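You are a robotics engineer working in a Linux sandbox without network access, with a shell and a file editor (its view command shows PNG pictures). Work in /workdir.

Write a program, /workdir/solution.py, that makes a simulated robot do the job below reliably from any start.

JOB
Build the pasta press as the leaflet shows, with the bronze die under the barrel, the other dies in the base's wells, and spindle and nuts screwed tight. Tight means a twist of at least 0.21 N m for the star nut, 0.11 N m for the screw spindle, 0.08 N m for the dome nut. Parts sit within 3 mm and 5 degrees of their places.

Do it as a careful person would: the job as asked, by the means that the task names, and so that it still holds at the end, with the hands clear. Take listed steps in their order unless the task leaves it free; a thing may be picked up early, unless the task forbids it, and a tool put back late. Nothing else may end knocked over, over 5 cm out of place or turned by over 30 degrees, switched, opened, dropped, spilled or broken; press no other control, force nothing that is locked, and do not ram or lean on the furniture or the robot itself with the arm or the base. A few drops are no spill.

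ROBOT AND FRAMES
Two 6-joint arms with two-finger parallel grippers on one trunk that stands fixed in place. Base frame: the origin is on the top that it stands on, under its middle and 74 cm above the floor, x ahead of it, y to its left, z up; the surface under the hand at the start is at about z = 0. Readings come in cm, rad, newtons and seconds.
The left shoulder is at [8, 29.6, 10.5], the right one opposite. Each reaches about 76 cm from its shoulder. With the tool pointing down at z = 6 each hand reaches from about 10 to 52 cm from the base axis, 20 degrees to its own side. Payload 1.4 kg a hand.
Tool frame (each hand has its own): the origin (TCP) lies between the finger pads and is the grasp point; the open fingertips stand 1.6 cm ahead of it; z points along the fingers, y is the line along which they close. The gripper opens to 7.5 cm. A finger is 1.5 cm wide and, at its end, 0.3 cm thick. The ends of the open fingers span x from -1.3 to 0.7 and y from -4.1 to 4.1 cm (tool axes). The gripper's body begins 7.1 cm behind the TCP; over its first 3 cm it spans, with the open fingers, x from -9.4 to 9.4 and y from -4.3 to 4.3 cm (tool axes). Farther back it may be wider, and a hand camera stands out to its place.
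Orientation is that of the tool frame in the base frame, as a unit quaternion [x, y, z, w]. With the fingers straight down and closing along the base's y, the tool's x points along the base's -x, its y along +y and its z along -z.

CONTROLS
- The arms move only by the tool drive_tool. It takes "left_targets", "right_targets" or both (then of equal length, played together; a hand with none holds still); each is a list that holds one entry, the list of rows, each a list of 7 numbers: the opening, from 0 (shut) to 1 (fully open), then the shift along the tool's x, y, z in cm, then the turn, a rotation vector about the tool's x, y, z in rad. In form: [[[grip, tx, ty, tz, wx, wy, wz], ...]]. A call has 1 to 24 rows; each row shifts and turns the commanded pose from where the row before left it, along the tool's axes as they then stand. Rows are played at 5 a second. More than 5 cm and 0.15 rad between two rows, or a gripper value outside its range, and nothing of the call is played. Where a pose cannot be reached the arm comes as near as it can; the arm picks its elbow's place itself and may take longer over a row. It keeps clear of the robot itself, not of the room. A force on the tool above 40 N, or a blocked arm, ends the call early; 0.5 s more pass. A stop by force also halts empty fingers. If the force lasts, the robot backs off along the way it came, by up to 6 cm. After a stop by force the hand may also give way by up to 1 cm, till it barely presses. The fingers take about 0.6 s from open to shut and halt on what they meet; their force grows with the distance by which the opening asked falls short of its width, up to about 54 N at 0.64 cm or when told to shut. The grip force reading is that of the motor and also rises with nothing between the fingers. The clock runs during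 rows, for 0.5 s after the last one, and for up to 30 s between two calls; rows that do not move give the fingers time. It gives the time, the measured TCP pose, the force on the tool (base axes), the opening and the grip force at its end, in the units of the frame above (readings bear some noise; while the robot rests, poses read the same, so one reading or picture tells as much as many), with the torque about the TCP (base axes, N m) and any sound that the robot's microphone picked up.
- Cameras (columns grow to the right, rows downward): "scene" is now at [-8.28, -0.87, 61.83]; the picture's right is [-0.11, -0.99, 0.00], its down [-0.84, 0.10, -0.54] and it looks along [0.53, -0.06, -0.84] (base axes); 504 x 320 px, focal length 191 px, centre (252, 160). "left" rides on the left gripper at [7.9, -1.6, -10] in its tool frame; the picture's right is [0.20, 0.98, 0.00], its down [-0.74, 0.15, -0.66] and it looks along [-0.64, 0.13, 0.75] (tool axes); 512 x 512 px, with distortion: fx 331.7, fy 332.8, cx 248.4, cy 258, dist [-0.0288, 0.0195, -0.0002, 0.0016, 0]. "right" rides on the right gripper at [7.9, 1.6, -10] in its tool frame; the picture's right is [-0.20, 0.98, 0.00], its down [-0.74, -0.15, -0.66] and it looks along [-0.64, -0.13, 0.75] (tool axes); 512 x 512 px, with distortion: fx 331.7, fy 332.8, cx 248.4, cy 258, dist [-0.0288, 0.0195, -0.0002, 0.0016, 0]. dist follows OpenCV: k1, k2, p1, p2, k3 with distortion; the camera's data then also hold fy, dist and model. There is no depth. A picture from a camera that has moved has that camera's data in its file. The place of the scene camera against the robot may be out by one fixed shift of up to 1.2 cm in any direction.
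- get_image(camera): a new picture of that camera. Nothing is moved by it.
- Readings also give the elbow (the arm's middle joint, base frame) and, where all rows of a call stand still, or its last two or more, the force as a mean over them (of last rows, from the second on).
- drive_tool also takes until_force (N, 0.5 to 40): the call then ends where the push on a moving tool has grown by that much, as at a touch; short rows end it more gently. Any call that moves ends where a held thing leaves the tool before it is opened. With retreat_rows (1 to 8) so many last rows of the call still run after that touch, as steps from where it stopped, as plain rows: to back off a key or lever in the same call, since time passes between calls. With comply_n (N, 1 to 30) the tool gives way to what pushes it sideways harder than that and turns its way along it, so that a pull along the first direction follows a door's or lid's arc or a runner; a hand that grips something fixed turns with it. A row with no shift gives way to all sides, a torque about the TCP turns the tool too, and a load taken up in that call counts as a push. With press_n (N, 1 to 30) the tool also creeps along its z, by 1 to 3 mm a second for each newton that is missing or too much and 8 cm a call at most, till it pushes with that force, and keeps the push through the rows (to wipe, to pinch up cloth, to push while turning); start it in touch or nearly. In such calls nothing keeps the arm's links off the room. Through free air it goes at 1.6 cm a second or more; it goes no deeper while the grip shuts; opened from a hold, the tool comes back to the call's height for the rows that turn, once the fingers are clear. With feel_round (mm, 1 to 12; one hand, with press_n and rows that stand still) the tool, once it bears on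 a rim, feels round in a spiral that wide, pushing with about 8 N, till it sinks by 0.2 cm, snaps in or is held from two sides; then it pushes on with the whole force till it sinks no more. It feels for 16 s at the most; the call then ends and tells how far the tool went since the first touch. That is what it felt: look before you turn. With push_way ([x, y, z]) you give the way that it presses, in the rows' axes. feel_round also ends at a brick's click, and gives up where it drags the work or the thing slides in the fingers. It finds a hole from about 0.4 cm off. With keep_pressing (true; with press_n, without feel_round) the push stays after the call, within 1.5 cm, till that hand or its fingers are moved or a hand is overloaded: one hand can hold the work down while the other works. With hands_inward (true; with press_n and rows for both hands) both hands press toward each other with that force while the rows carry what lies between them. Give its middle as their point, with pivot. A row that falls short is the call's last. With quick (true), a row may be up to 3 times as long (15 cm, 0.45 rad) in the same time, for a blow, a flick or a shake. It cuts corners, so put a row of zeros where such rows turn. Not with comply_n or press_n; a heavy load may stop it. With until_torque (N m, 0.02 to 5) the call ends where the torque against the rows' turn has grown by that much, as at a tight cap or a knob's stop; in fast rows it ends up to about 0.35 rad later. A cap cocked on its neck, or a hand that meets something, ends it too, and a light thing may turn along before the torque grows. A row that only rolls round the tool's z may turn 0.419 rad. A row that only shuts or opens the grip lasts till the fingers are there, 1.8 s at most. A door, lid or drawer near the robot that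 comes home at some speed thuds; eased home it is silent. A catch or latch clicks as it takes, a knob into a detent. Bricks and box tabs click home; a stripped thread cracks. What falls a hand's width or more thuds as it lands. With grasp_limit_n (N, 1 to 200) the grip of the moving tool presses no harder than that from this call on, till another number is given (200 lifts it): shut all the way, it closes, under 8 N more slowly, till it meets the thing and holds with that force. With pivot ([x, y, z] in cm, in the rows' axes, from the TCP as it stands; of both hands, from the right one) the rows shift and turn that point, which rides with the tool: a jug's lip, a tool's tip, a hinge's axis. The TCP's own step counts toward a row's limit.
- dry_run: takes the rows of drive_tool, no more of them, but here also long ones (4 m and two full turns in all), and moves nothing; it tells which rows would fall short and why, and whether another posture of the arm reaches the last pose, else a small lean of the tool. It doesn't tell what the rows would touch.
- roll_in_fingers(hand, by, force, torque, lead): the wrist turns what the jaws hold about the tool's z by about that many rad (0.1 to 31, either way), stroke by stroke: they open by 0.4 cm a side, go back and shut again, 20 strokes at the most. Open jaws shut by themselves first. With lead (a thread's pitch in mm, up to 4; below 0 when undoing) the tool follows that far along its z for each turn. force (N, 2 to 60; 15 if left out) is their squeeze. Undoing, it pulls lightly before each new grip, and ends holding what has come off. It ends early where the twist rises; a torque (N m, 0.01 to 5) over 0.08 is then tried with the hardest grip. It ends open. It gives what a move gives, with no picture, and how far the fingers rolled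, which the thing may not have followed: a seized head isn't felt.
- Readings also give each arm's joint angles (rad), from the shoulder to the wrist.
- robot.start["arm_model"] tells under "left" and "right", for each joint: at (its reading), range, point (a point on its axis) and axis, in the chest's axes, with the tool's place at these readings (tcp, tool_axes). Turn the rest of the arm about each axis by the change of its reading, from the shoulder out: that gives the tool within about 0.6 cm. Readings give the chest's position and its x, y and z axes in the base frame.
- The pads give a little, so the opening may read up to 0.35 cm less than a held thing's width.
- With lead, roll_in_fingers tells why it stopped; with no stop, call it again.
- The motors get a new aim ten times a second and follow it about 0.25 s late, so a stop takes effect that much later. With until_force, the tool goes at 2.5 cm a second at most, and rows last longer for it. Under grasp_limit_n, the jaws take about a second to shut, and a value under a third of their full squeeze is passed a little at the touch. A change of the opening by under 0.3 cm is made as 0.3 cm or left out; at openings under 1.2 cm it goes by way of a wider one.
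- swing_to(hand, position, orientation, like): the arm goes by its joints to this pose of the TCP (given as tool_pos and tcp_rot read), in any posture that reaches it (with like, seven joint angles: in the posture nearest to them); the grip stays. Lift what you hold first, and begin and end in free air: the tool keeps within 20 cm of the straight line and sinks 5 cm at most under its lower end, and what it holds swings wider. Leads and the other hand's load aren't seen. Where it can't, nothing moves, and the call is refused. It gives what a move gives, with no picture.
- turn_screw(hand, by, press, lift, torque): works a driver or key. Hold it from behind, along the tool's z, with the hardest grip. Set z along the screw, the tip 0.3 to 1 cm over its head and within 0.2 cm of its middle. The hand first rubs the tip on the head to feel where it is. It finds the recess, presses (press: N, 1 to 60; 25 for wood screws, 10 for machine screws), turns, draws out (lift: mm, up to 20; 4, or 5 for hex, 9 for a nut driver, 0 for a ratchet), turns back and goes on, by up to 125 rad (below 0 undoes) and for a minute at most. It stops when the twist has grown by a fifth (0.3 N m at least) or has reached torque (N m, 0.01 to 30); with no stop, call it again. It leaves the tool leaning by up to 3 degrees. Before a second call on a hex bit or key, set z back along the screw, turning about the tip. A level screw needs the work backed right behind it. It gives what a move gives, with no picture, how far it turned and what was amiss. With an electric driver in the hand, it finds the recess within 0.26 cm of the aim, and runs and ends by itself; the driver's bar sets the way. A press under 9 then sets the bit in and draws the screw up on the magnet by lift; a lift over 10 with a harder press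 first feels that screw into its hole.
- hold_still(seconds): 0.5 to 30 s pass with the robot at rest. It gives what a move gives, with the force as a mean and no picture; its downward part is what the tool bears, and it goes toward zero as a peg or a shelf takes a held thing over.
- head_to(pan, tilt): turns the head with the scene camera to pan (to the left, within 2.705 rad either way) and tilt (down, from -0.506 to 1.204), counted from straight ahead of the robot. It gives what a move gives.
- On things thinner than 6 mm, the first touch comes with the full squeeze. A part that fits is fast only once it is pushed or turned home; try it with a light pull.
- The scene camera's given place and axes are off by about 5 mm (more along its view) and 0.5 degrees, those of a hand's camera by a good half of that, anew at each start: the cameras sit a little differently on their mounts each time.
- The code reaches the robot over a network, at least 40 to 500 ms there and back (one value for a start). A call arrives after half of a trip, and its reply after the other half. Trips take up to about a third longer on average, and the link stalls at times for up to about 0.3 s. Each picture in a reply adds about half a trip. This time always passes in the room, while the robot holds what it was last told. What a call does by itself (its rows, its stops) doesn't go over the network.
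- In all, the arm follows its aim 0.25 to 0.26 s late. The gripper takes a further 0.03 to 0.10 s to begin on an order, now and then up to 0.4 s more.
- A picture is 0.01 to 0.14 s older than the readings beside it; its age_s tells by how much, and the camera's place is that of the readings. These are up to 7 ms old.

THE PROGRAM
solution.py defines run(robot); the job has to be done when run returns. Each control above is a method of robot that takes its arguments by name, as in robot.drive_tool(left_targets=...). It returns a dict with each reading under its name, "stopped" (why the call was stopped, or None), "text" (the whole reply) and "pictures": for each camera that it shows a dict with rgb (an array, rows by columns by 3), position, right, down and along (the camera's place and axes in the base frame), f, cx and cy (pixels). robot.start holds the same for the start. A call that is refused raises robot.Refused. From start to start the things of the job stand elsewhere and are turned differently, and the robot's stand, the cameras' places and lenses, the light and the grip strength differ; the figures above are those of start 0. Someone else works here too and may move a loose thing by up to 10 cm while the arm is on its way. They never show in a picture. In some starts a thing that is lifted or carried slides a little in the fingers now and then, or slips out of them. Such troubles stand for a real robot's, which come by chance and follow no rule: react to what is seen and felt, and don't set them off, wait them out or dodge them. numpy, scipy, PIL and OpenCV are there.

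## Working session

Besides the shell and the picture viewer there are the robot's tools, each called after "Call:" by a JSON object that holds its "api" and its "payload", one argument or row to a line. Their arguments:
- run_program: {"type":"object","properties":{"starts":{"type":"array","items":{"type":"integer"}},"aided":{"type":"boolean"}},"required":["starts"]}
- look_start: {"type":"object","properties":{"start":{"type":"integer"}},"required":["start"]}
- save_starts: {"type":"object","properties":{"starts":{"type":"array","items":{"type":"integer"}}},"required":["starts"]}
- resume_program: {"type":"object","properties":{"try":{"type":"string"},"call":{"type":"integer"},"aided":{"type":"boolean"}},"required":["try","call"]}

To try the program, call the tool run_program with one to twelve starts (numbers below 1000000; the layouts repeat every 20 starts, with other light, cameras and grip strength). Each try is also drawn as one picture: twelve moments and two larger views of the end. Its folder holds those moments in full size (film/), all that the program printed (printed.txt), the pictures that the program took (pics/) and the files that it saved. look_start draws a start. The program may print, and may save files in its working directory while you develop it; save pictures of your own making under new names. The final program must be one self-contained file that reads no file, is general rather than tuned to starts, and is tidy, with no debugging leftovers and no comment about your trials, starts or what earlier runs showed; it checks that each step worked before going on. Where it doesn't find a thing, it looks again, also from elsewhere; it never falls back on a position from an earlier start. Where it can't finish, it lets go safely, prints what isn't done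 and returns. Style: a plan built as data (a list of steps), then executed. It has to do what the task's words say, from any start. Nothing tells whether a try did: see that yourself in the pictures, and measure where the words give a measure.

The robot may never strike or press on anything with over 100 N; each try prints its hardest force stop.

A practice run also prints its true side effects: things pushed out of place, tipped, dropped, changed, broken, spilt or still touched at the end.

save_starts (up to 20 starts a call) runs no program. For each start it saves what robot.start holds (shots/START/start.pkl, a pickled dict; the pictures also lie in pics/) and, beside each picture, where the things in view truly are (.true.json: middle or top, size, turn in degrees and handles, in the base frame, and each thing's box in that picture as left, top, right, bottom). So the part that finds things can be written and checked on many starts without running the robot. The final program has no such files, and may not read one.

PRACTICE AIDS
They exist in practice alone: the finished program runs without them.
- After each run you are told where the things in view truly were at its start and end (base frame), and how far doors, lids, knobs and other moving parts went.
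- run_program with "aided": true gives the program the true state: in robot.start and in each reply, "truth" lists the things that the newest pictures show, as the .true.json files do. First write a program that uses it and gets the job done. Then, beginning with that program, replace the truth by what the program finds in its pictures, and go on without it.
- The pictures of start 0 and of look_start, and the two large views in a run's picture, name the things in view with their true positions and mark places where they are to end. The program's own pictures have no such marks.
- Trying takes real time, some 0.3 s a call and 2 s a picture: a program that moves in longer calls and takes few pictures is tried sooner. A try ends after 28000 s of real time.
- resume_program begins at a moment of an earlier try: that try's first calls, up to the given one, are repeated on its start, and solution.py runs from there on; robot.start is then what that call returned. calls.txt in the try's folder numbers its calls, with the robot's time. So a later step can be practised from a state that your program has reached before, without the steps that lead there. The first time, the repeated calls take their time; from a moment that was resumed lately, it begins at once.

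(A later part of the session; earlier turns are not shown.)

```bash
cd /workdir; cat src/10_geometry.py src/20_parts.py src/25_plan.py
```

```text
"""Builds the pasta press of the leaflet with two arms and their cameras.

Every part is a model of simple solids whose edges are fitted to the pictures.
One Kalman filter holds the places of the parts and the errors of arms and
cameras. PLAN lists the leaflet's steps; Job carries them out and checks each.
Lengths are in cm and angles in rad, save where a name or text says degrees.
"""
from collections import namedtuple
from contextlib import suppress
from dataclasses import dataclass
from functools import cached_property
from itertools import islice, permutations

import cv2
import numpy as np
from scipy.sparse.csgraph import dijkstra
from scipy.spatial import ConvexHull
from scipy.spatial.distance import cdist
from scipy.spatial.transform import Rotation


class Trouble(Exception):
    """Something did not go as it should."""


class Blocked(Trouble):
    """There is no free way for an arm."""


class Halted(Trouble):
    """The robot ended a move early."""


log = print  # DEBUG


# ---------------------------------------------------------------- poses

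def rx(angle):
    c, s = np.cos(angle), np.sin(angle)
    return np.array([[1, 0, 0], [0, c, -s], [0, s, c]])


def ry(angle):
    c, s = np.cos(angle), np.sin(angle)
    return np.array([[c, 0, s], [0, 1, 0], [-s, 0, c]])


def rz(angle):
    c, s = np.cos(angle), np.sin(angle)
    return np.array([[c, -s, 0], [s, c, 0], [0, 0, 1]])


def pose(rotation, point):
    T = np.eye(4)
    T[:3, :3], T[:3, 3] = rotation, point
    return T


def shift(x=0.0, y=0.0, z=0.0):
    return pose(np.eye(3), (x, y, z))


def upright(x=0.0, y=0.0, z=0.0, yaw=0.0):
    return pose(rz(yaw), (x, y, z))


def yaw_of(T):
    return np.arctan2(T[1, 0] - T[0, 1], T[0, 0] + T[1, 1])


def inv(T):
    return pose(T[:3, :3].T, -T[:3, :3].T @ T[:3, 3])


def apply(T, points):
    return np.asarray(points) @ T[:3, :3].T + T[:3, 3]


def norm(vectors):
    return np.sqrt(np.einsum('...i,...i', vectors, vectors))


def skew(vectors):
    """The matrices that take the cross product with these vectors."""
    return np.cross(np.eye(3), np.asarray(vectors)[..., None, :])


def nudge(T, move, pivot):
    """T after a shift and a turn about pivot, both along the world's axes."""
    turn = Rotation.from_rotvec(move[3:]).as_matrix()
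    return pose(turn @ T[:3, :3], turn @ (T[:3, 3] - pivot) + pivot + move[:3])


def twist(T):
    """The shift and the rotation vector of a pose."""
    return np.concatenate([T[:3, 3], Rotation.from_matrix(T[:3, :3]).as_rotvec()])


def lever(T, point):
    """Turns a small move along the axes of T into the move of a point that rides with T."""
    J = np.kron(np.eye(2), T[:3, :3])
    J[:3, 3:] = -skew(point - T[:3, 3]) @ T[:3, :3]
    return J


DOWN = np.diag([-1.0, 1.0, -1.0])


def aim(point, azimuth, tilt):
    """A tool pose whose fingers close on the level and lean forward from straight down (degrees)."""
    return pose(rz(np.radians(azimuth)) @ ry(-np.radians(tilt)) @ DOWN, point)


# ---------------------------------------------------------------- solids

# Upright solids. A box has half-sides a and b; the round forms have an outer
# radius a and an inner radius b. A mark is only a circle drawn on a top face.
Solid = namedtuple('Solid', 'form x y a b z0 z1')


def box(a, b, z0, z1, x=0.0, y=0.0):
    return Solid('box', x, y, a, b, z0, z1)


def tube(radius, z0, z1, bore=0.0, x=0.0, y=0.0, form='tube'):
    return Solid(form, x, y, radius, bore, z0, z1)


def mark(radius, z, x=0.0, y=0.0):
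    return Solid('mark', x, y, radius, 0.0, z, z)


def distance(solid, points):
    """Signed distance of points from a solid."""
    x, y, z = points[..., 0] - solid.x, points[..., 1] - solid.y, points[..., 2]
    if solid.form == 'box':
        x, y = np.abs(x) - solid.a, np.abs(y) - solid.b
        side = np.hypot(np.maximum(x, 0), np.maximum(y, 0)) + np.minimum(np.maximum(x, y), 0)
    else:
        r = np.hypot(x, y)
        side = np.maximum(r - solid.a, solid.b - r) if solid.b else r - solid.a
    end = np.maximum(solid.z0 - z, z - solid.z1)
    return np.hypot(np.maximum(side, 0), np.maximum(end, 0)) + np.minimum(np.maximum(side, end), 0)


class Obstacles:
    """Many upright solids, each given with a pose, whose distances are reckoned at one go."""

    def __init__(self, placed):
        rows = []
        for T, s in placed:
            x, y, z = apply(T, [s.x, s.y, 0])
            sides = (s.a, s.b, 0, -np.inf) if s.form == 'box' else (0, 0, s.a, s.b or -np.inf)
            rows.append((x, y, np.cos(yaw_of(T)), np.sin(yaw_of(T)), *sides, z + s.z0, z + s.z1))
        self.table = np.array(rows, np.float32).T[:, :, None]

    def gaps(self, balls, which=slice(None)):
        """The distance of each solid (rows) from each ball (columns: x, y, z and radius)."""
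        x, y, cos, sin, a, b, radius, bore, z0, z1 = self.table[:, which]
        u, v, z, margin = balls.T.astype(np.float32)
        u, v = np.abs(cos * (u - x) + sin * (v - y)) - a, np.abs(cos * (v - y) - sin * (u - x)) - b
        out = np.sqrt(np.maximum(u, 0) ** 2 + np.maximum(v, 0) ** 2)
        side = np.maximum(out - radius + np.minimum(np.maximum(u, v), 0), bore - out)
        end = np.maximum(z0 - z, z - z1)
        inside = np.minimum(np.maximum(side, end), 0)
        return np.sqrt(np.maximum(side, 0) ** 2 + np.maximum(end, 0) ** 2) + inside - margin


def hides(solid, points, eye, shrink=0.02):
    """Which points a solid hides from an eye."""
    way = eye - points
    way[np.abs(way) < 1e-9] = 1e-9
    start = points - [solid.x, solid.y, 0]

    def slab(axis, low, high):
        s, t = (low - start[:, axis]) / way[:, axis], (high - start[:, axis]) / way[:, axis]
        return np.minimum(s, t), np.maximum(s, t)

    def cylinder(radius):
        a, b = (way[:, :2] ** 2).sum(1), (start[:, :2] * way[:, :2]).sum(1)
        root = np.sqrt(np.maximum(b * b - a * ((start[:, :2] ** 2).sum(1) - radius ** 2), 0))
        return (-b - root) / a, (-b + root) / a

    a, b = solid.a - shrink, solid.b - shrink
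    enter, leave = slab(2, solid.z0 + shrink, solid.z1 - shrink)
    for s, t in [(0, 1)] + ([slab(0, -a, a), slab(1, -b, b)] if solid.form == 'box' else [cylinder(a)]):
        enter, leave = np.maximum(enter, s), np.minimum(leave, t)
    if solid.form == 'box' or not solid.b:
        return enter < leave
    s, t = cylinder(solid.b + shrink)
    return (enter < leave) & ((s > enter) | (t < leave))


def lattice(corners, step):
    """Points over the faces of a block, given by its corners as a 2 x 2 x 2 x 3 array."""
    counts = [int(np.ceil(norm(np.diff(corners, axis=k)).max() / step)) + 1 for k in range(3)]
    grid = np.stack(np.meshgrid(*[np.linspace(0, 1, n) for n in counts]), -1).reshape(-1, 3)
    grid = grid[((grid == 0) | (grid == 1)).any(1)]
    weights = np.stack([1 - grid, grid], 2)
    return np.einsum('ni,nj,nk,ijkc->nc', weights[:, 0], weights[:, 1], weights[:, 2], corners)


def ring(count):
    """Unit vectors evenly round the z axis."""
    angles = np.arange(count) * 2 * np.pi / count
    return np.column_stack([np.cos(angles), np.sin(angles), 0 * angles])


def skin(shape):
    """Points about a centimetre apart over the sides of a shape."""
    points = []
    for s in shape:
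        if s.form == 'box':
            corners = [[[[s.x + a, s.y + b, z] for a in (-s.a, s.a)] for b in (-s.b, s.b)] for z in (s.z0, s.z1)]
            points.append(lattice(np.array(corners), 1.5))
        elif s.form != 'mark':
            for z in np.linspace(s.z0, s.z1, 2 + int((s.z1 - s.z0) / 1.5)):
                points.append(ring(4 + int(4 * s.a)) * s.a + [s.x, s.y, z])
    return np.concatenate(points)


# ---------------------------------------------------------------- the parts

@dataclass(frozen=True, eq=False)
class Kind:
    """A kind of thing. Its frame lies in the middle of its underside."""
    shape: tuple
    fold: int = 0       # how often it repeats in a full turn; 0 if it is round
    colour: str = ''
    width: float = 0.0  # between the fingers
    tips: float = 0.0   # height of the fingertips over its underside, when it is held
    tilts: tuple = ()   # of the tool, in degrees, the best first
    grips: tuple = ((0.0, 0.0, 0.0),)  # x, y and the tool's azimuth in degrees
    lines: tuple = ()   # what shows of it, where its shape only keeps room for it
    stands: bool = True  # on the bare table

    @cached_property
    def core(self):
        """Points at which its colour is read."""
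        if self.lines:
            return np.concatenate([np.linspace(a, b, 8)[1:-1] for a, b in np.linspace(SHEET[:2], SHEET[:1:-1], 7)[1:-1]])
        s = self.shape[0]
        size = [0.75 * s.a, 0.75 * s.b, 0] if s.form == 'box' else (s.a + s.b) / 2 if s.b else 0.7 * s.a
        return ring(12) * size + [s.x, s.y, 0.3 * s.z0 + 0.7 * s.z1]

    @cached_property
    def skin(self):
        return skin(self.shape)

    @cached_property
    def height(self):
        return max(s.z1 for s in self.shape)

    @cached_property
    def size(self):
        return round(np.hypot(self.radius, self.height / 2))

    @cached_property
    def radius(self):
        return max(np.hypot(abs(s.x) + s.a, abs(s.y) + s.b) if s.form == 'box' else np.hypot(s.x, s.y) + s.a
                   for s in self.shape)


BOTH = (1, -1)
ROD = 6.2
WELL_X, WELL_Y = -7.4, 3.6
DIE = (tube(2.39, 0, 1.23), tube(2.25, 0.5, 1.38))
SHEET = ((0, 21, 0), (0, -21, 0), (15.2, -21, 25.8), (15.2, 21, 25.8))  # the corners of the leaning leaflet

# The square root of the light that a colour gives back, against that of the table.
TINTS = {'red': (0.77, 0.24, 0.17), 'brass': (0.7, 0.55, 0.22), 'bronze': (0.78, 0.5, 0.19), 'steel': (0.83, 0.75, 0.65),
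         'white': (1.17, 1.18, 1.18), 'black': (0.27, 0.26, 0.26), 'wood': (0.84, 0.68, 0.49), 'paper': (1.0, 1.0, 1.0)}


def ears(height):
    """The two rounded ends that go over the rods."""
    return tuple(solid for s in BOTH for solid in (tube(1.5, 0, height, y=s * ROD), mark(0.46, height, y=s * ROD)))


KINDS = {
    # The base's frame lies between its rods, with x toward its back.
    'base': Kind((box(7.62, 8.35, 0.35, 1.78, x=-3.0),)
                 + tuple(tube(0.39, 1.78, 21.4, y=s * ROD) for s in BOTH)
                 + tuple(tube(2.86, 1.78, 2.2, 2.48, WELL_X, s * WELL_Y) for s in BOTH), 1, 'red'),
    # The rack's frame lies in the middle of its row of pillars.
    'rack': Kind((box(5.7, 10.75, 0.05, 0.8, x=-3.5), tube(1.5, 0.8, 3.8, x=-6.5, y=-5.5),
                  box(1.75, 0.5, 0.8, 1.6, -6.2, 8.25), box(1.75, 0.5, 0.8, 1.6, -6.2, 2.75)), 1, 'wood'),
    'white die': Kind(DIE, 0, 'white', 4.8, 0.4, (20, 30, 10, 40, 0)),
    'steel die': Kind(DIE, 0, 'steel', 4.8, 0.4, (20, 30, 10, 40, 0)),
    'bronze die': Kind(DIE, 0, 'bronze', 4.8, 0.6, (30, 40, 20, 45, 10, 0)),
    'short pillar': Kind((tube(1.0, 0, 5.5, 0.46),), 0, 'steel', 2.0, 3.8, (62, 60, 58, 35, 20, 5)),
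    'long pillar': Kind((tube(1.0, 0, 9.5, 0.46),), 0, 'steel', 2.0, 5.2, (55, 60, 50, 40, 30)),
    # The plate is pinched by the wall of its ring, so that the hand stays in front of the rods.
    'die plate': Kind((tube(3.56, 0, 1.38, 2.45), tube(2.5, 0, 0.85, 1.98))
                      + tuple(box(1.5, 1.6, 0, 1.38, y=s * 4.6) for s in BOTH) + ears(1.38),
                      2, 'red', 1.56, 0.25, (45, 40, 47, 30, 15, 0),
                      tuple((-2.78 * np.sin(np.radians(a)), s * 2.78 * np.cos(np.radians(a)), s * a)
                            for a in (40, 48) for s in BOTH)),
    'barrel': Kind((tube(2.85, 0, 6.2, 2.53),), 0, 'brass', 5.7, 3.2, (45, 50, 55, 35, 20)),
    'piston': Kind((tube(2.41, 0, 1.9), tube(0.9, 1.9, 4.97)), 0, 'white', 1.7, 3.5, (30, 35, 25, 40)),
    'crosshead': Kind((box(1.5, ROD, 0, 1.6), tube(2.0, 0, 1.6), tube(1.48, 1.6, 2.1, 0.79)) + ears(1.6),
                      2, 'red', 3.9, 0.35, (42, 47, 35, 20, 10, 0),
                      ((0.0, 0.0, 90.0), (0.0, 0.0, 78.0), (0.0, 0.0, 102.0), (0.0, -4.0, 90.0), (0.0, 4.0, 90.0))),
    'washer': Kind((tube(1.15, 0, 0.4, 0.46),), 0, 'brass', 2.4, -0.35, (35, 40, 30, 45)),
    'star nut': Kind((tube(1.33, 0.69, 2.0, 0.43), tube(0.89, 0, 0.69))
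                     + tuple(tube(0.56, 0.69, 2.0, x=x, y=y) for y, x, _ in 1.16 * ring(6)),
                     6, 'black', 2.9, 0.55, (35, 40, 30, 45, 20, 10, 0), ((0.0, 0.0, 30.0),)),
    'spindle': Kind((tube(1.6, 5.55, 8.4), tube(0.42, 0, 0.4), tube(0.58, 0.4, 5.55), tube(0.48, 8.4, 10.65),
                     tube(0.3, 10.65, 11.9)), 0, 'steel', 3.2, 5.7, (50, 55, 45, 60), stands=False),
    'wheel': Kind((tube(4.5, 0, 0.95, 3.48, form='torus'), tube(1.2, 0, 2.4, 0.5)),
                  0, 'black', 2.4, 1.1, (47, 44, 50, 35, 20, 10)),
    'dome nut': Kind((tube(1.26, 0, 1.1), tube(1.15, 1.1, 2.05, form='dome')),
                     0, 'brass', 2.5, 0.25, (45, 42, 35, 20, 10)),
    'leaflet': Kind(tuple(box(8.5 - 0.95 * k, 21, 3.25 * k, 3.25 * (k + 1), x=8 + 0.95 * k) for k in range(8)), 1, 'paper',
                    lines=tuple(Solid('line', *p, *q) for p, q in zip(SHEET, SHEET[1:] + SHEET[:1]))),
}

ON_TABLE = ('leaflet', 'rack', 'base', 'die plate', 'crosshead', 'wheel', 'barrel', 'piston',
            'white die', 'steel die', 'bronze die', 'star nut', 'star nut', 'dome nut')
# What stands on the rack: kind and place.
RACK = (('long pillar', 0, 8.25, 0.8), ('short pillar', 0, 2.75, 0.8),
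        ('long pillar', 0, -2.75, 0.8), ('short pillar', 0, -8.25, 0.8),
        ('washer', -6.2, 8.25, 1.6), ('washer', -6.2, 2.75, 1.6), ('spindle', -6.5, -5.5, 0.8))

# The robot's own fixed parts: the camera's mast and the feet of the arms.
STAND = (tube(5.2, 0, 1.5), tube(4, 0, 10, x=-1.5), tube(5, 10, 28, x=-7)) + tuple(
    solid for s in BOTH for solid in (box(3.7, 10.1, 0, 0.6, 6, s * 30), box(3.7, 3.7, 0, 7, 6, s * 30),
                                      tube(4.8, 7, 14, x=6, y=s * 30)))
KEEP_OUT = tuple(tube(6.5, 0, 17, x=6, y=s * 30) for s in BOTH)  # where the robot lets no hand go


# ---------------------------------------------------------------- the leaflet

@dataclass(frozen=True)
class Step:
    part: str
    onto: str           # the thing in whose frame the seat is given
    seat: tuple
    entry: float        # how far above its seat the part meets what guides it
    short: float = 0.0  # how far above its seat it is let go, or its thread takes
    pitch: float = 0.0  # of that thread
    tight: float = 0.0  # the twist that it is to have, N m

    @property
    def heights(self):
        """Heights above the seat at which the hand has to be free."""
        return np.linspace(self.short, self.entry + 1.5, 2 + int(self.entry / 3))

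    @property
    def end(self):
        """The height to which the part is lowered. It is pressed on, unless it is to drop the last bit."""
        return self.short - 0.25 if self.pitch or not self.short else self.short


PLAN = [
    Step('white die', 'base', (WELL_X, WELL_Y, 1.8), 0.4, short=0.25),
    Step('steel die', 'base', (WELL_X, -WELL_Y, 1.8), 0.4, short=0.25),
    Step('short pillar', 'base', (0, -ROD, 1.8), 19.8),
    Step('short pillar', 'base', (0, ROD, 1.8), 19.8),
    Step('die plate', 'base', (0, 0, 7.3), 14.3),
    Step('bronze die', 'die plate', (0, 0, 0.85), 0.55, short=0.2),
    Step('barrel', 'base', (0, 0, 8.7), 0.85, short=0.2),
    Step('piston', 'barrel', (0, 0, 0.85), 5.35, short=0.4),
    Step('long pillar', 'base', (0, -ROD, 8.7), 12.9),
    Step('long pillar', 'base', (0, ROD, 8.7), 12.9),
    Step('crosshead', 'base', (0, 0, 18.2), 3.4),
    Step('washer', 'base', (0, -ROD, 19.8), 1.8, short=0.6),
    Step('washer', 'base', (0, ROD, 19.8), 1.8, short=0.6),
    Step('star nut', 'base', (0, -ROD, 20.2), 1.4, short=0.7, pitch=0.125, tight=0.21),
    Step('star nut', 'base', (0, ROD, 20.2), 1.4, short=0.7, pitch=0.125, tight=0.21),
    Step('spindle', 'crosshead', (0, 0, -3.35), 5.45, short=1.08, pitch=0.175, tight=0.11),
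    Step('wheel', 'spindle', (0, 0, 8.4), 3.5),
    Step('dome nut', 'spindle', (0, 0, 10.8), 1.05, short=0.85, pitch=0.1, tight=0.08),
]
```

```bash
cd /workdir; cat src/50_arm.py src/70_planner.py
```

```text
# ---------------------------------------------------------------- an arm

SIDES = {'left': -1, 'right': 1}
JOINT_LOW = np.array([-2.583, -1.536, 0.4, -1.536, 0.035, -2.059])
JOINT_HIGH = np.array([3.019, 2.059, 3.054, 1.536, 3.107, 2.059])
UPPER_ARM, FOREARM, WRIST, HAND = 26.4, np.array([24.5, 0, 6]), 7.4, np.array([4.4, 0, 16.63])
FULL_WIDTH = 7.5
LENS = np.array([7.88, 1.63, -10.0])  # the place of the right hand's camera; the left hand mirrors it

LAG = np.array([6.8, 7.7, 5.0, 10.2, 11.0, 10.9]) * 1e-3    # by which friction holds a joint behind its command
LOAD_LAG = np.array([0, 0.57, 0.36, 0.87, 1.8, 0]) * 1e-3   # the same, for each cm of the hand's lever on the joint
DROOP = np.array([0, 0.12, 0.15, -0.15, 0.7, 0]) * 1e-3     # by which a joint yields, for each cm of that lever
BACKLASH = np.array([2.8, 0.8, 0.3, 0.2, 1.5, 0.8]) * 1e-3  # by which a link trails its motor
SAG = np.array([0, 5, 6, 2, 0, 0]) * 1e-3
OFFSET_SPREAD = np.array([12, 10, 10, 25, 30, 25]) * 1e-3
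DRIFT_SPREAD = np.full(6, 4e-3)                       # the part of the offsets that changes with posture


def cut_block(near, far):
    return np.array([[[[x, y, z] for x in (front, back)] for y in (0, thick)] for z, front, back, thick in (near, far)])


# Cuts through a finger: z along the tool, x of its front and back, and its thickness.
FINGER_CUTS = ((1.55, 0.68, -0.7, 0.3), (-1.5, 0.85, -2.8, 0.65), (-4.4, 0.87, -4.9, 1.9),
               (-5.8, 0.9, -9.0, 2.6), (-7.1, 0.9, -9.4, 2.6))
FINGER_BLOCKS = [cut_block(a, b) for a, b in zip(FINGER_CUTS, FINGER_CUTS[1:])]
RAIL_BLOCK = cut_block((-5.9, 0.9, -9.2, 8.6), (-9.3, 0.5, -9.2, 8.6)) - [0, 4.3, 0]
FINGER_PLANES = [np.unique(ConvexHull(b.reshape(-1, 3)).equations.round(6), axis=0) for b in FINGER_BLOCKS]
RAIL_PLANES = np.unique(ConvexHull(RAIL_BLOCK.reshape(-1, 3)).equations.round(6), axis=0)
FINGER_POINTS = np.concatenate([lattice(b, step) for b, step in zip(FINGER_BLOCKS, (0.8, 1.2, 1.5, 1.5))])
RAIL_POINTS = lattice(RAIL_BLOCK, 1.3)
# The right hand's motor, camera stalk and camera, as balls (x, y, z, radius); the left hand mirrors it.
HAND_BALLS = np.array([[-4.4, 0, z, 3.0] for z in (-10, -12, -14, -16.5)] + [[-8.5, 0, -11, 1.8]]
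                      + [[x, 0.12 * (x + 4.4), -11.5, 0.9] for x in np.arange(-1, 8, 1.2)] + [[8.7, 1.7, -10.9, 1.8]])
# Balls that hold the open fingers and their rail, to keep the two hands apart.
COARSE_BALLS = np.array([[x, y, -6.5, 3.6] for x in (-1.8, -6.5) for y in (-3.4, 3.4)]
                        + [[x, s * 4.2, z, r] for s in BOTH for x, z, r in ((-1.5, -2.5, 2.4), (-0.3, 0.3, 1.5))])
# Balls along the links: weights of the shoulder, elbow, wrist, heel and the heel's axis, then the radius.
LINK_BALLS = np.array([[1 - t, t, 0, 0, 0, 4.0] for t in np.linspace(0, 1, 8)]
                      + [[0, 1 - t, t, 0, 0, 4.2] for t in np.linspace(0, 1, 9)]
                      + [[0, 0, 0.5, 0.5, 0, 3.6], [0, 0, 0, 1, 0, 3.6], [0, 0, 0, 1, 5, 3.4], [0, 0, 0, 1, 7, 3.4]])
ALLOWANCE = 0.04  # for the arm's errors, per cm from the grasp point
# The edges of the open fingers that the hand's own camera sees, for the near and the far finger.
FINGER_EDGES = {1: ((0.28, 0.67, 2.1), (-0.76, -2.58, -4.16)), -1: ((0.29, 0.6, 2.03), (-0.56, -2.86, -5.21))}


def chain(side, q):
    """The tool's pose, and a point on and the direction of each joint's axis."""
    turn = rz(side * q[0])
    foot = np.array([6, -30 * side, 10.5])
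    shoulder = foot + 2 * turn[:, 0]
    elbow = shoulder + UPPER_ARM * (turn @ ry(q[1]))[:, 2]
    wrist = elbow + turn @ ry(q[1] + q[2] - np.pi / 2) @ FOREARM
    link = turn @ ry(q[1] + q[2] + q[3] - np.pi)
    heel = wrist - WRIST * link[:, 2]
    R = link @ rx(-side * (q[4] - np.pi / 2)) @ rz(-side * q[5]) @ DOWN
    axes = np.array([[0, 0, side], turn[:, 1], turn[:, 1], turn[:, 1], -side * link[:, 0], side * R[:, 2]])
    return pose(R, heel + R @ HAND), np.array([foot, shoulder, elbow, wrist, heel, heel]), axes


def joints_for(side, T):
    """The joint angles that give a tool pose, or None if it lies too far away."""
    x, y, z = T[:3, 3] - T[:3, :3] @ HAND - [6, -30 * side, 10.5]
    turn = np.arctan2(y, x)
    M = rz(-turn) @ T[:3, :3] @ DOWN
    pitch = np.arctan2(M[0, 2], M[2, 2])
    r, z = np.hypot(x, y) - 2 + WRIST * np.sin(pitch), z + WRIST * np.cos(pitch)
    forearm = norm(FOREARM)
    cosine = (r * r + z * z - UPPER_ARM ** 2 - forearm ** 2) / (2 * UPPER_ARM * forearm)
    if abs(cosine) > 1:
        return None
    bend = np.arccos(cosine)
    shoulder = np.arctan2(r, z) - np.arctan2(forearm * np.sin(bend), UPPER_ARM + forearm * cosine)
    elbow = bend + np.arctan2(FOREARM[2], FOREARM[0])
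    return np.array([side * turn, shoulder, elbow, pitch + np.pi - shoulder - elbow,
                     side * np.arcsin(np.clip(M[1, 2], -1, 1)) + np.pi / 2, -side * np.arctan2(M[1, 0], M[1, 1])])


def friction(side, q):
    """How far each joint stays behind a moving command, and how far weight pulls it off."""
    T, points, axes = chain(side, q)
    levers = (np.cross(apply(T, [-4.4, 0, -11]) - points, [0, 0, -1]) * axes).sum(1)
    levers[1] = (levers[1] + UPPER_ARM * np.sin(q[1])) / 2
    return LAG + LOAD_LAG * np.abs(levers), DROOP * levers


def leeway(q):
    """How far the joints are from their limits."""
    return -1.0 if q is None else min((q - JOINT_LOW).min(), (JOINT_HIGH - q).min())


def sweep(change):
    """About how far a change of the joints moves the arm's fastest point."""
    return norm(change * [55, 55, 45, 32, 26, 14])


def carry(T, balls):
    return np.column_stack([apply(T, balls[:, :3]), balls[:, 3]])


def between(a, b):
    """The least distance between two sets of balls."""
    return (cdist(a[:, :3], b[:, :3]) - a[:, 3:] - b[:, 3]).min()


class Body(namedtuple('Body', 'links coarse fine')):
    def gaps(self, obstacles):
        """The room from the table and from each obstacle, up to 4 cm."""
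        links = obstacles.gaps(self.links[4:]).min(1)
        hand = obstacles.gaps(self.coarse).min(1)
        close = hand < 3
        hand[close] = obstacles.gaps(self.fine, close).min(1)
        table = min((balls[:, 2] - balls[:, 3]).min() for balls in (self.links[4:], self.fine))
        return np.append(table, np.minimum(links, hand)).clip(max=4)

    def apart(self, other):
        return between(np.vstack(self[:2]), np.vstack(other[:2]))

    @property
    def elbow_room(self):
        """The room between the hand and its own upper arm."""
        return between(self.links[:7], np.vstack([self.links[len(LINK_BALLS):], self.coarse])) + 1


def behind(planes, points, eye, grow):
    """Which points a convex block hides from an eye."""
    depth = -(points @ planes[:, :3].T + planes[:, 3] - grow)
    rate = (eye - points) @ planes[:, :3].T + 1e-12
    enter = np.where(rate < 0, depth / rate, 0).max(1)
    return np.maximum(enter, 0) < np.where(rate > 0, depth / rate, 1).min(1)


class Arm:
    """An arm: its state as read, its true pose as believed, and its moves."""

    def __init__(self, robot, belief, name):
        self.robot, self.belief, self.name, self.side = robot, belief, name, SIDES[name]
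        self.foot = shift(6, -30 * self.side, 10.5)
        self.mount = Frame(belief, None, self.foot @ pose(ry(-0.01), (0, 0, -0.25)), [0.5, 0.3, 0.25, 0.006, 0.008, 0.003])
        self.offsets, self.drift = Offsets(belief, OFFSET_SPREAD), Offsets(belief, DRIFT_SPREAD)
        self.command = self.reading = self.read_pose(robot.start)
        self.q = joints_for(self.side, self.command)
        self.goal = self.q.copy()
        self.heading = np.zeros(6)  # -1 to 1: the way that each joint moved last
        self.trim = np.zeros(6)     # added to the commands
        self.adrift = False
        self.width, self.grip, self.load = robot.start[name + '_grip_width'], 1.0, None
        self.force = self.torque = np.zeros(3)
        self.rest = joints_for(self.side, aim((22, -42 * self.side, 26), -30 * self.side, 40))
        self.calibrations, self.pairs, self.lens = 0, [], None
        self.note_camera(robot.start['pictures'][name])
        self.camera = Frame(belief, self, self.lens, [0.3, 0.3, 0.3, 0.005, 0.005, 0.005])

    # The model.

    def read_pose(self, reply):
        return pose(Rotation.from_quat(reply[self.name + '_tcp_rot']).as_matrix(), reply[self.name + '_tool_pos'])

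    def note_pose(self, T):
        q = joints_for(self.side, T)
        keep = np.exp(-norm(q - self.q) / 0.8)
        self.drift.values = keep * self.drift.values
        self.belief.loosen(self.drift.slot, DRIFT_SPREAD * np.sqrt(1 - keep ** 2), keep)
        self.q = q

    def note(self, reply):
        self.reading = self.read_pose(reply)
        self.note_pose(self.reading)
        self.width = reply[self.name + '_grip_width']
        self.force, self.torque = reply[self.name + '_force'], reply[self.name + '_wrist_torque']

    def note_camera(self, picture):
        """Takes the tool's pose from a picture of this hand, less what all pictures differ from the readings by."""
        self.pairs.append((self.reading, camera_pose(picture)))
        turn = Rotation.from_matrix([(inv(tool) @ camera)[:3, :3] for tool, camera in self.pairs]).mean()
        self.lens = pose(turn.as_matrix(), LENS * [1, self.side, 1])
        bias = np.median([(tool @ self.lens - camera)[:3, 3] for tool, camera in self.pairs], 0)
        self.note_pose(shift(*bias) @ camera_pose(picture) @ inv(self.lens))

    @property
    def error(self):
        return self.offsets.values + self.drift.values + SAG - BACKLASH * self.heading

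    def chain(self, q):
        T, points, axes = chain(self.side, q + self.error)
        move = self.mount.relative @ inv(self.foot)
        return move @ T, apply(move, points), axes @ move[:3, :3].T

    @property
    def pose(self):
        return self.chain(self.q)[0]

    def jacobian(self, point):
        _, points, axes = self.chain(self.q)
        J = self.mount.jacobian(point)
        J[:, self.offsets.slot] = J[:, self.drift.slot] = np.hstack([np.cross(axes, point - points), axes]).T
        return J

    def solve(self, T):
        """The joint readings at which the tool truly has this pose, or None."""
        q = joints_for(self.side, self.foot @ inv(self.mount.relative) @ T)
        q = None if q is None else q - self.error
        return q if leeway(q) > 0.02 else None

    def reach(self, T):
        q = self.solve(T)
        if q is None:
            raise Trouble(f'the {self.name} arm cannot reach that far')
        return q

    def finger_edges(self):
        lines = []
        for near, (thickness, back) in FINGER_EDGES.items():
            def at(x, y, z):
                return x, (y + self.width / 2) * near * self.side, z
            outer = [at(x, y, z) for x, y, z in zip((0.65, 0.85, 0.85), thickness, (1.46, -1.48, -4.9))]
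            inner = [at(0.65, 0, 1.46)] + [at(x, 0, z) for x, z in zip(back, (1.46, -1.48, -4.9))]
            path = outer[::-1] + inner
            lines += [Solid('line', *p, *q) for p, q in zip(path, path[1:])]
        return lines

    def link_balls(self, q):
        """The tool's pose, and balls for the upper arm, the forearm, the wrist and the hand's motor and camera."""
        T, points, axes = self.chain(q)
        links = LINK_BALLS[:, :5] @ np.vstack([points[1:5], -self.side * axes[4]])
        return T, np.vstack([np.column_stack([links, LINK_BALLS[:, 5]]), carry(T, HAND_BALLS * [1, self.side, 1, 1])])

    def body(self, q, width, loaded=True):
        """Balls round the arm and its load, and fine ones for the fingers and the load alone."""
        T, links = self.link_balls(q)
        coarse, fine = [COARSE_BALLS], [(FINGER_POINTS + [0, width / 2, 0]) * [1, s, 1] for s in BOTH] + [RAIL_POINTS]
        if self.load and loaded:
            fine.append(apply(self.load.relative, self.load.kind.skin))
            coarse.append(np.insert(fine[-1][::3], 3, 1.0, 1))
        fine = np.vstack(fine)
        links[:, 3] += np.minimum(ALLOWANCE * norm(links[:, :3] - T[:3, 3]), 1.0)
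        return Body(links, carry(T, np.vstack(coarse)), carry(T, np.column_stack([fine, ALLOWANCE * norm(fine)])))

    def hides(self, points, eye, q=None, width=None, grow=0.08):
        """Which points the arm hides from an eye."""
        T, balls = self.link_balls(self.q if q is None else q)
        local, seen_from = apply(inv(T), points), apply(inv(T), eye)
        hidden = behind(RAIL_PLANES, local, seen_from, 2 * grow)
        half = [0, (self.width if width is None else width) / 2, 0]
        for s in BOTH:
            for planes in FINGER_PLANES:
                hidden |= behind(planes, local * [1, s, 1] - half, seen_from * [1, s, 1] - half, grow)
        if norm(seen_from - self.lens[:3, 3]) < 3:
            balls = balls[:len(LINK_BALLS) - 7]
        way, to_balls = points - eye, balls[:, :3] - eye
        part = np.clip(way @ to_balls.T / (way ** 2).sum(1)[:, None], 0, 1)
        return hidden | (norm(part[..., None] * way[:, None] - to_balls) < balls[:, 3]).any(1)

    # The moves.

    def lead(self, q):
        """The command that brings the joints to these readings."""
        lag, droop = friction(self.side, q)
        return q + self.heading * lag - droop + self.trim

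    def row(self, T):
        """The row that takes the command to a pose, rounded as the robot plays it."""
        step = twist(inv(self.command) @ T)
        step = np.append(step[:3].round(2), step[3:].round(4))
        self.command = self.command @ pose(Rotation.from_rotvec(step[3:]).as_matrix(), step[:3])
        return [float(self.grip)] + step.tolist()

    def follow(self, path, grips=None, **options):
        """Moves through joint readings, about one a row, each command leading by what friction holds back."""
        rows, at = [], joints_for(self.side, self.command)
        for q, self.grip in zip(path, grips or [self.grip] * len(path)):
            self.heading = np.clip(self.heading + (q - self.goal) / 0.001, -1, 1)
            self.goal = q
            lead = np.clip(self.lead(q), JOINT_LOW + 0.002, JOINT_HIGH - 0.002)
            step = twist(inv(self.command) @ chain(self.side, lead)[0])
            count = max(norm(step[:3]) / 4.6, norm(step[3:]) / (0.3 if options.get('quick') else 0.14))
            rows += [self.row(chain(self.side, part)[0]) for part in np.linspace(at, lead, int(count) + 2)[1:]]
            at = lead
        for first in range(0, len(rows), 24):
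            reply = self.robot.drive_tool(**{self.name + '_targets': [rows[first:first + 24]]}, **options)
            self.note(reply)
            if reply['stopped'] or any('out of reach' in key for key in reply):
                self.command, self.goal = self.reading, self.q.copy()
                self.heading, self.trim, self.adrift = np.zeros(6), np.zeros(6), True
                raise Halted(f"the {self.name} arm {reply['stopped'] or 'fell short'}")
        return reply

    def realign(self):
        """Sets the command anew, which a stop has left known only roughly."""
        T = chain(self.side, self.lead(self.goal))[0]
        position, orientation = T[:3, 3].round(2), Rotation.from_matrix(T[:3, :3]).as_quat().round(4)
        self.note(self.robot.swing_to(hand=self.name, position=position.tolist(), orientation=orientation.tolist(),
                                      like=np.insert(self.goal, 2, 0).tolist()))
        self.command, self.adrift = pose(Rotation.from_quat(orientation).as_matrix(), position), False

    def set_width(self, width):
        return self.follow([self.goal] * 2, [width / FULL_WIDTH] * 2)

    def paced(self, waypoints, pace=lambda q: 2.0):
        """Readings along straight lines in joint space, at most pace(q) apart, easing into ends and corners."""
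        corners = [self.goal]
        for q in waypoints:
            corners += list(np.linspace(corners[-1], q, int(sweep(q - corners[-1]) / 1.5) + 2)[1:])
        corners = np.array(corners)[np.append(True, sweep(np.diff(corners, axis=0)) > 1e-6)]
        if len(corners) < 3:
            return corners[-1:]
        steps = sweep(np.diff(corners, axis=0))
        bends = sweep(np.diff(np.diff(corners, axis=0) / steps[:, None], axis=0))
        speeds = [0.4] + [min(pace(q), 1.5 / (bend + 0.1)) for q, bend in zip(corners[1:], bends)] + [0.4]
        marks = np.append(0, np.cumsum(steps))
        speeds = np.sqrt((np.square(speeds) + 2.0 * np.abs(marks[:, None] - marks)).min(1))
        times = np.append(0, np.cumsum(2 * steps / (speeds[1:] + speeds[:-1])))
        rows = np.linspace(0, times[-1], int(times[-1]) + 2)[1:]
        return np.column_stack([np.interp(rows, times, joint) for joint in corners.T])

    def line(self, T, step=1.0):
        """Joint readings along the straight line from the goal to a tool pose."""
        start = self.chain(self.goal)[0]
        move = twist(inv(start) @ T)
        count = int(max(norm(move[:3]), 20 * norm(move[3:])) / step) + 1
        return [self.reach(start @ pose(Rotation.from_rotvec(move[3:] * t).as_matrix(), move[:3] * t))
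                for t in np.linspace(0, 1, count + 1)[1:]]

    def slide(self, T, step=1.0, **options):
        """Moves the tool along a straight line, step cm a row."""
        path = self.line(T, step)
        return self.follow(path + path[-1:], **options)

    def move(self, x=0.0, y=0.0, z=0.0, step=1.0, **options):
        """Shifts the goal along the world's axes."""
        return self.slide(shift(x, y, z) @ self.chain(self.goal)[0], step, **options)

    def approach(self, T, tolerance):
        """Comes to a pose with every joint moving as it must to go on downward.

        Friction then holds each joint back alike each time, so that what is missed can be trimmed away.
        """
        q, onward = self.reach(T), self.reach(shift(z=-0.5) @ T)
        heading = np.where(onward >= q, 1.0, -1.0)
        back = (onward - q) * 0.6 + 0.9 * heading * friction(self.side, q)[0]
        q = q + BACKLASH * (heading - self.heading)
        for gain in (0.75, 0.5, 0.4):
            self.follow([q - back * share for share in (1, 1, 1, 0.7, 0.45, 0.25, 0.1, 0, 0)])
            self.trim = self.trim + gain * (q - self.q)
            miss = self.pose[:3, 3] - T[:3, 3]
            log('   approach', 10 * miss)  # DEBUG
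            if norm(miss / tolerance) < 1:
                break

    def wiggle(self, radius):
        """Circles round the goal, out to a radius and back."""
        T = self.chain(self.goal)[0]
        sizes = radius * np.sin(np.linspace(0.3, np.pi, 22))
        self.follow([self.reach(shift(*size * way) @ T) for size, way in zip(sizes, np.tile(ring(7), (4, 1)))])

    def rise(self):
        """Lifts the hand straight out of whatever stands round it, leaning it as the height demands."""
        T, _, axes = chain(self.side, self.goal)
        self.follow(self.paced([joints_for(self.side, nudge(T, np.append([0, 0, lift], -lean * axes[1]), T[:3, 3]))
                                for lift, lean in ((3, 0.09), (9, 0.45), (12, 0.62))]))


# ---------------------------------------------------------------- choosing grasps

# hold is the tool's pose in the thing's frame; turn is the thing's turn at the place where it goes,
# and swing is how far it can be screwed in from there.
Grasp = namedtuple('Grasp', 'cost arm tilt hold turn swing')
# A stroke turns a thing clockwise, by size, from the turn start.
Stroke = namedtuple('Stroke', 'arm hold start size')
TURNING = 0.9  # the room beside a thing for each finger, as the hand swings back round it
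RUN_UP, OVERRUN = 0.06, 0.04  # by which a hand may swing past the start and the end of a stroke
TURNS = np.radians(np.arange(0, 360, 10))


def hold_for(kind, tilt, grip):
    height = kind.tips + 0.65 * np.cos(np.radians(tilt)) + 0.68 * np.sin(np.radians(tilt))
    return aim((*grip[:2], height), grip[2], tilt) @ inv(PAD)


def lift_for(thing):
    """How far above its grasp a hand first comes to a thing."""
    return 2.0 if thing.root.name == 'base' else max(5.0, thing.kind.height - thing.kind.tips + 1.5)


def opening(kind, room):
    return min(FULL_WIDTH, kind.width + 2 * room)


class Planner:
    """Finds the arm and the grasp by which a thing gets from where it is to a place."""

    def __init__(self, world):
        self.world = world
        self.chosen, self.failed = [], []  # each grasp as its thing, arm and tilt

    def blame(self):
        """Makes the grasp that was chosen last, and its arm, less welcome for that thing."""
        self.failed += self.chosen

    def strain(self, arm, tool, heights, width, obstacles, limit=np.inf):
        """How awkward a tool pose is at these heights above it; infinite if it cannot be had."""
        readings = [arm.solve(shift(z=height) @ tool) for height in heights]
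        least = min(leeway(q) for q in readings)
        if least < 0.06:
            return np.inf
        cost = np.exp(-least / 0.1) + 0.25 * (readings[0][4] - np.pi / 2) ** 2 + 0.05 * readings[0][5] ** 2
        crowding = 0.0
        for q in readings:
            if cost + crowding >= limit:
                return np.inf
            body = arm.body(q, width, loaded=False)
            gaps = body.gaps(obstacles)
            if gaps.min() < 0.03 or body.elbow_room < 0.5:
                return np.inf
            crowding = max(crowding, 1.2 * np.exp(-gaps[1:] / 0.45).sum())
        return cost + crowding

    def best_turn(self, arm, place, hold, turns, heights, width, obstacles):
        """The least strain of a hold over some turns of a place about its own axis, and that turn."""
        best = (np.inf, 0.0)
        for turn in turns:
            tool = place @ upright(yaw=turn) @ hold
            best = min(best, (self.strain(arm, tool, heights, width, obstacles, best[0]), turn))
        return best

    def swing(self, arm, place, hold, heights, width, obstacles):
        """The widest range of turns through which a hold can screw a thing: its start and its size."""
        turns = np.radians(np.arange(0, 360, 6))
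        free = [self.strain(arm, place @ upright(yaw=turn) @ hold, heights, width, obstacles, 2.4) < 2.4
                for turn in turns]
        runs = [(np.roll(free, -k - 1)[::-1].tolist() + [False]).index(False) for k in range(len(turns))]
        return turns[np.argmax(runs)] - RUN_UP, (max(runs) - 1) * turns[1] - RUN_UP - OVERRUN

    def stroke(self, thing, place, heights, at_hand):
        """The best way to screw a thing that stands on its thread, if need be with the arm that is not at hand."""
        kind, obstacles, strokes = thing.kind, self.world.obstacles([thing]), []
        for arm in self.world.arms:
            for tilt in (40, 50, 60, 30, 70):
                hold = hold_for(kind, tilt, kind.grips[0])
                strokes.append(Stroke(arm, hold, *self.swing(arm, place, hold, heights, opening(kind, TURNING), obstacles)))
        best = max(strokes, key=lambda stroke: min(stroke.size, 2.1) + 0.25 * (stroke.arm is at_hand))
        if best.size < 0.3:
            raise Trouble(f'no hand can turn the {thing.name}')
        return best

    def direct(self, thing, source, place, heights, screwed=False):
        """The best grasp that takes a thing at source and lowers it to place from these heights, or None."""
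        kind, obstacles = thing.kind, self.world.obstacles([thing])
        turns = TURNS[::len(TURNS) // kind.fold] if kind.fold else TURNS
        best, size = Grasp(np.inf, *[None] * 5), 0.0
        off_table = shift(z=max(0.12 - kind.tips - source[2, 3], 0))
        for rank, tilt in enumerate(kind.tilts):
            for arm in self.world.arms:
                for grip in kind.grips:
                    hold = off_table @ hold_for(kind, tilt, grip)
                    cost = 0.12 * rank + 0.6 * abs(grip[1]) * (kind.width > 3)
                    cost += sum(0.3 + 0.3 * (failed[2] == tilt) for failed in self.failed if failed[:2] == (thing, arm))
                    if cost < best.cost:
                        strain, taken = self.best_turn(arm, source, hold, turns, (0, lift_for(thing)),
                                                       opening(kind, 0.8), obstacles)
                        cost += strain
                    if cost >= best.cost:
                        continue
                    if screwed:
                        put, size = self.swing(arm, place, hold, heights, opening(kind, 0.4), obstacles)
                        cost += 1.5 / size if size > 0.6 else np.inf
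                    else:
                        strain, put = self.best_turn(arm, place, hold, turns if kind.fold == 2 else TURNS, heights,
                                                     opening(kind, 0.4), obstacles)
                        cost += strain
                    if cost < best.cost:
                        best = Grasp(cost, arm, tilt, upright(yaw=taken) @ hold, put - taken, size)
        return best if best.arm else None

    def free_spots(self, thing):
        """Places on the table, in front of and beside the press, with room round them; the best first."""
        base, obstacles = self.world.the('base').pose, self.world.obstacles([thing])
        spots = apply(base, [(x, y, 0) for x in range(-24, 5, 4) for y in range(-30, 31, 4)])
        room = obstacles.gaps(np.insert(spots + [0, 0, 0.5], 3, thing.kind.radius, 1)).min(0)
        worth = np.minimum(room, 7) - 0.3 * norm(spots - [24, 0, 0])
        return [spots[k] for k in np.argsort(-worth) if room[k] > 1.5]

    def staged(self, thing, place, heights, screwed):
        """A grasp that puts a thing down where another one can take it on to place, and that spot."""
        best, least = (None, None), np.inf
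        for spot in self.free_spots(thing)[:14]:
            for yaw in TURNS[:18:3] if thing.kind.fold == 2 else [0.0]:
                stage = upright(*spot, yaw)
                second = self.direct(thing, stage, place, heights, screwed)
                first = second and second.cost < least and self.direct(thing, thing.pose, stage, (0, 5))
                if first and first.cost + second.cost < least:
                    best, least = (first, stage), first.cost + second.cost
            if least < 3:
                break
        return best

    def choose(self, step, things, place):
        """One of these things, a grasp, and the spot on the table by way of which it has to go, if any."""
        plans = [(thing, self.direct(thing, thing.pose, place, step.heights, step.pitch > 0), None) for thing in things]
        if not any(grasp for _, grasp, _ in plans):
            plans = [(thing, *self.staged(thing, place, step.heights, step.pitch > 0)) for thing in things
                     if thing.kind.stands and thing.root.name != 'base']
        if not any(grasp for _, grasp, _ in plans):
            raise Trouble(f'no hand can bring the {step.part} to its place' if things else f'the {step.part} is missing')
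        thing, grasp, spot = min((plan for plan in plans if plan[1]), key=lambda plan: plan[1].cost)
        self.chosen = [(thing, grasp.arm, grasp.tilt)]
        return thing, grasp, spot

    def spot_for(self, arm):
        """A pose on the table to which a hand can bring what it holds."""
        thing, obstacles = arm.load, self.world.obstacles()
        for spot in self.free_spots(thing):
            strain, turn = self.best_turn(arm, shift(*spot), inv(thing.relative), TURNS, (0.6, 3),
                                          opening(thing.kind, 0.4), obstacles)
            if strain < 2.4:
                return upright(*spot, turn)
        raise Trouble(f'no place to put the {thing.name} down')
```

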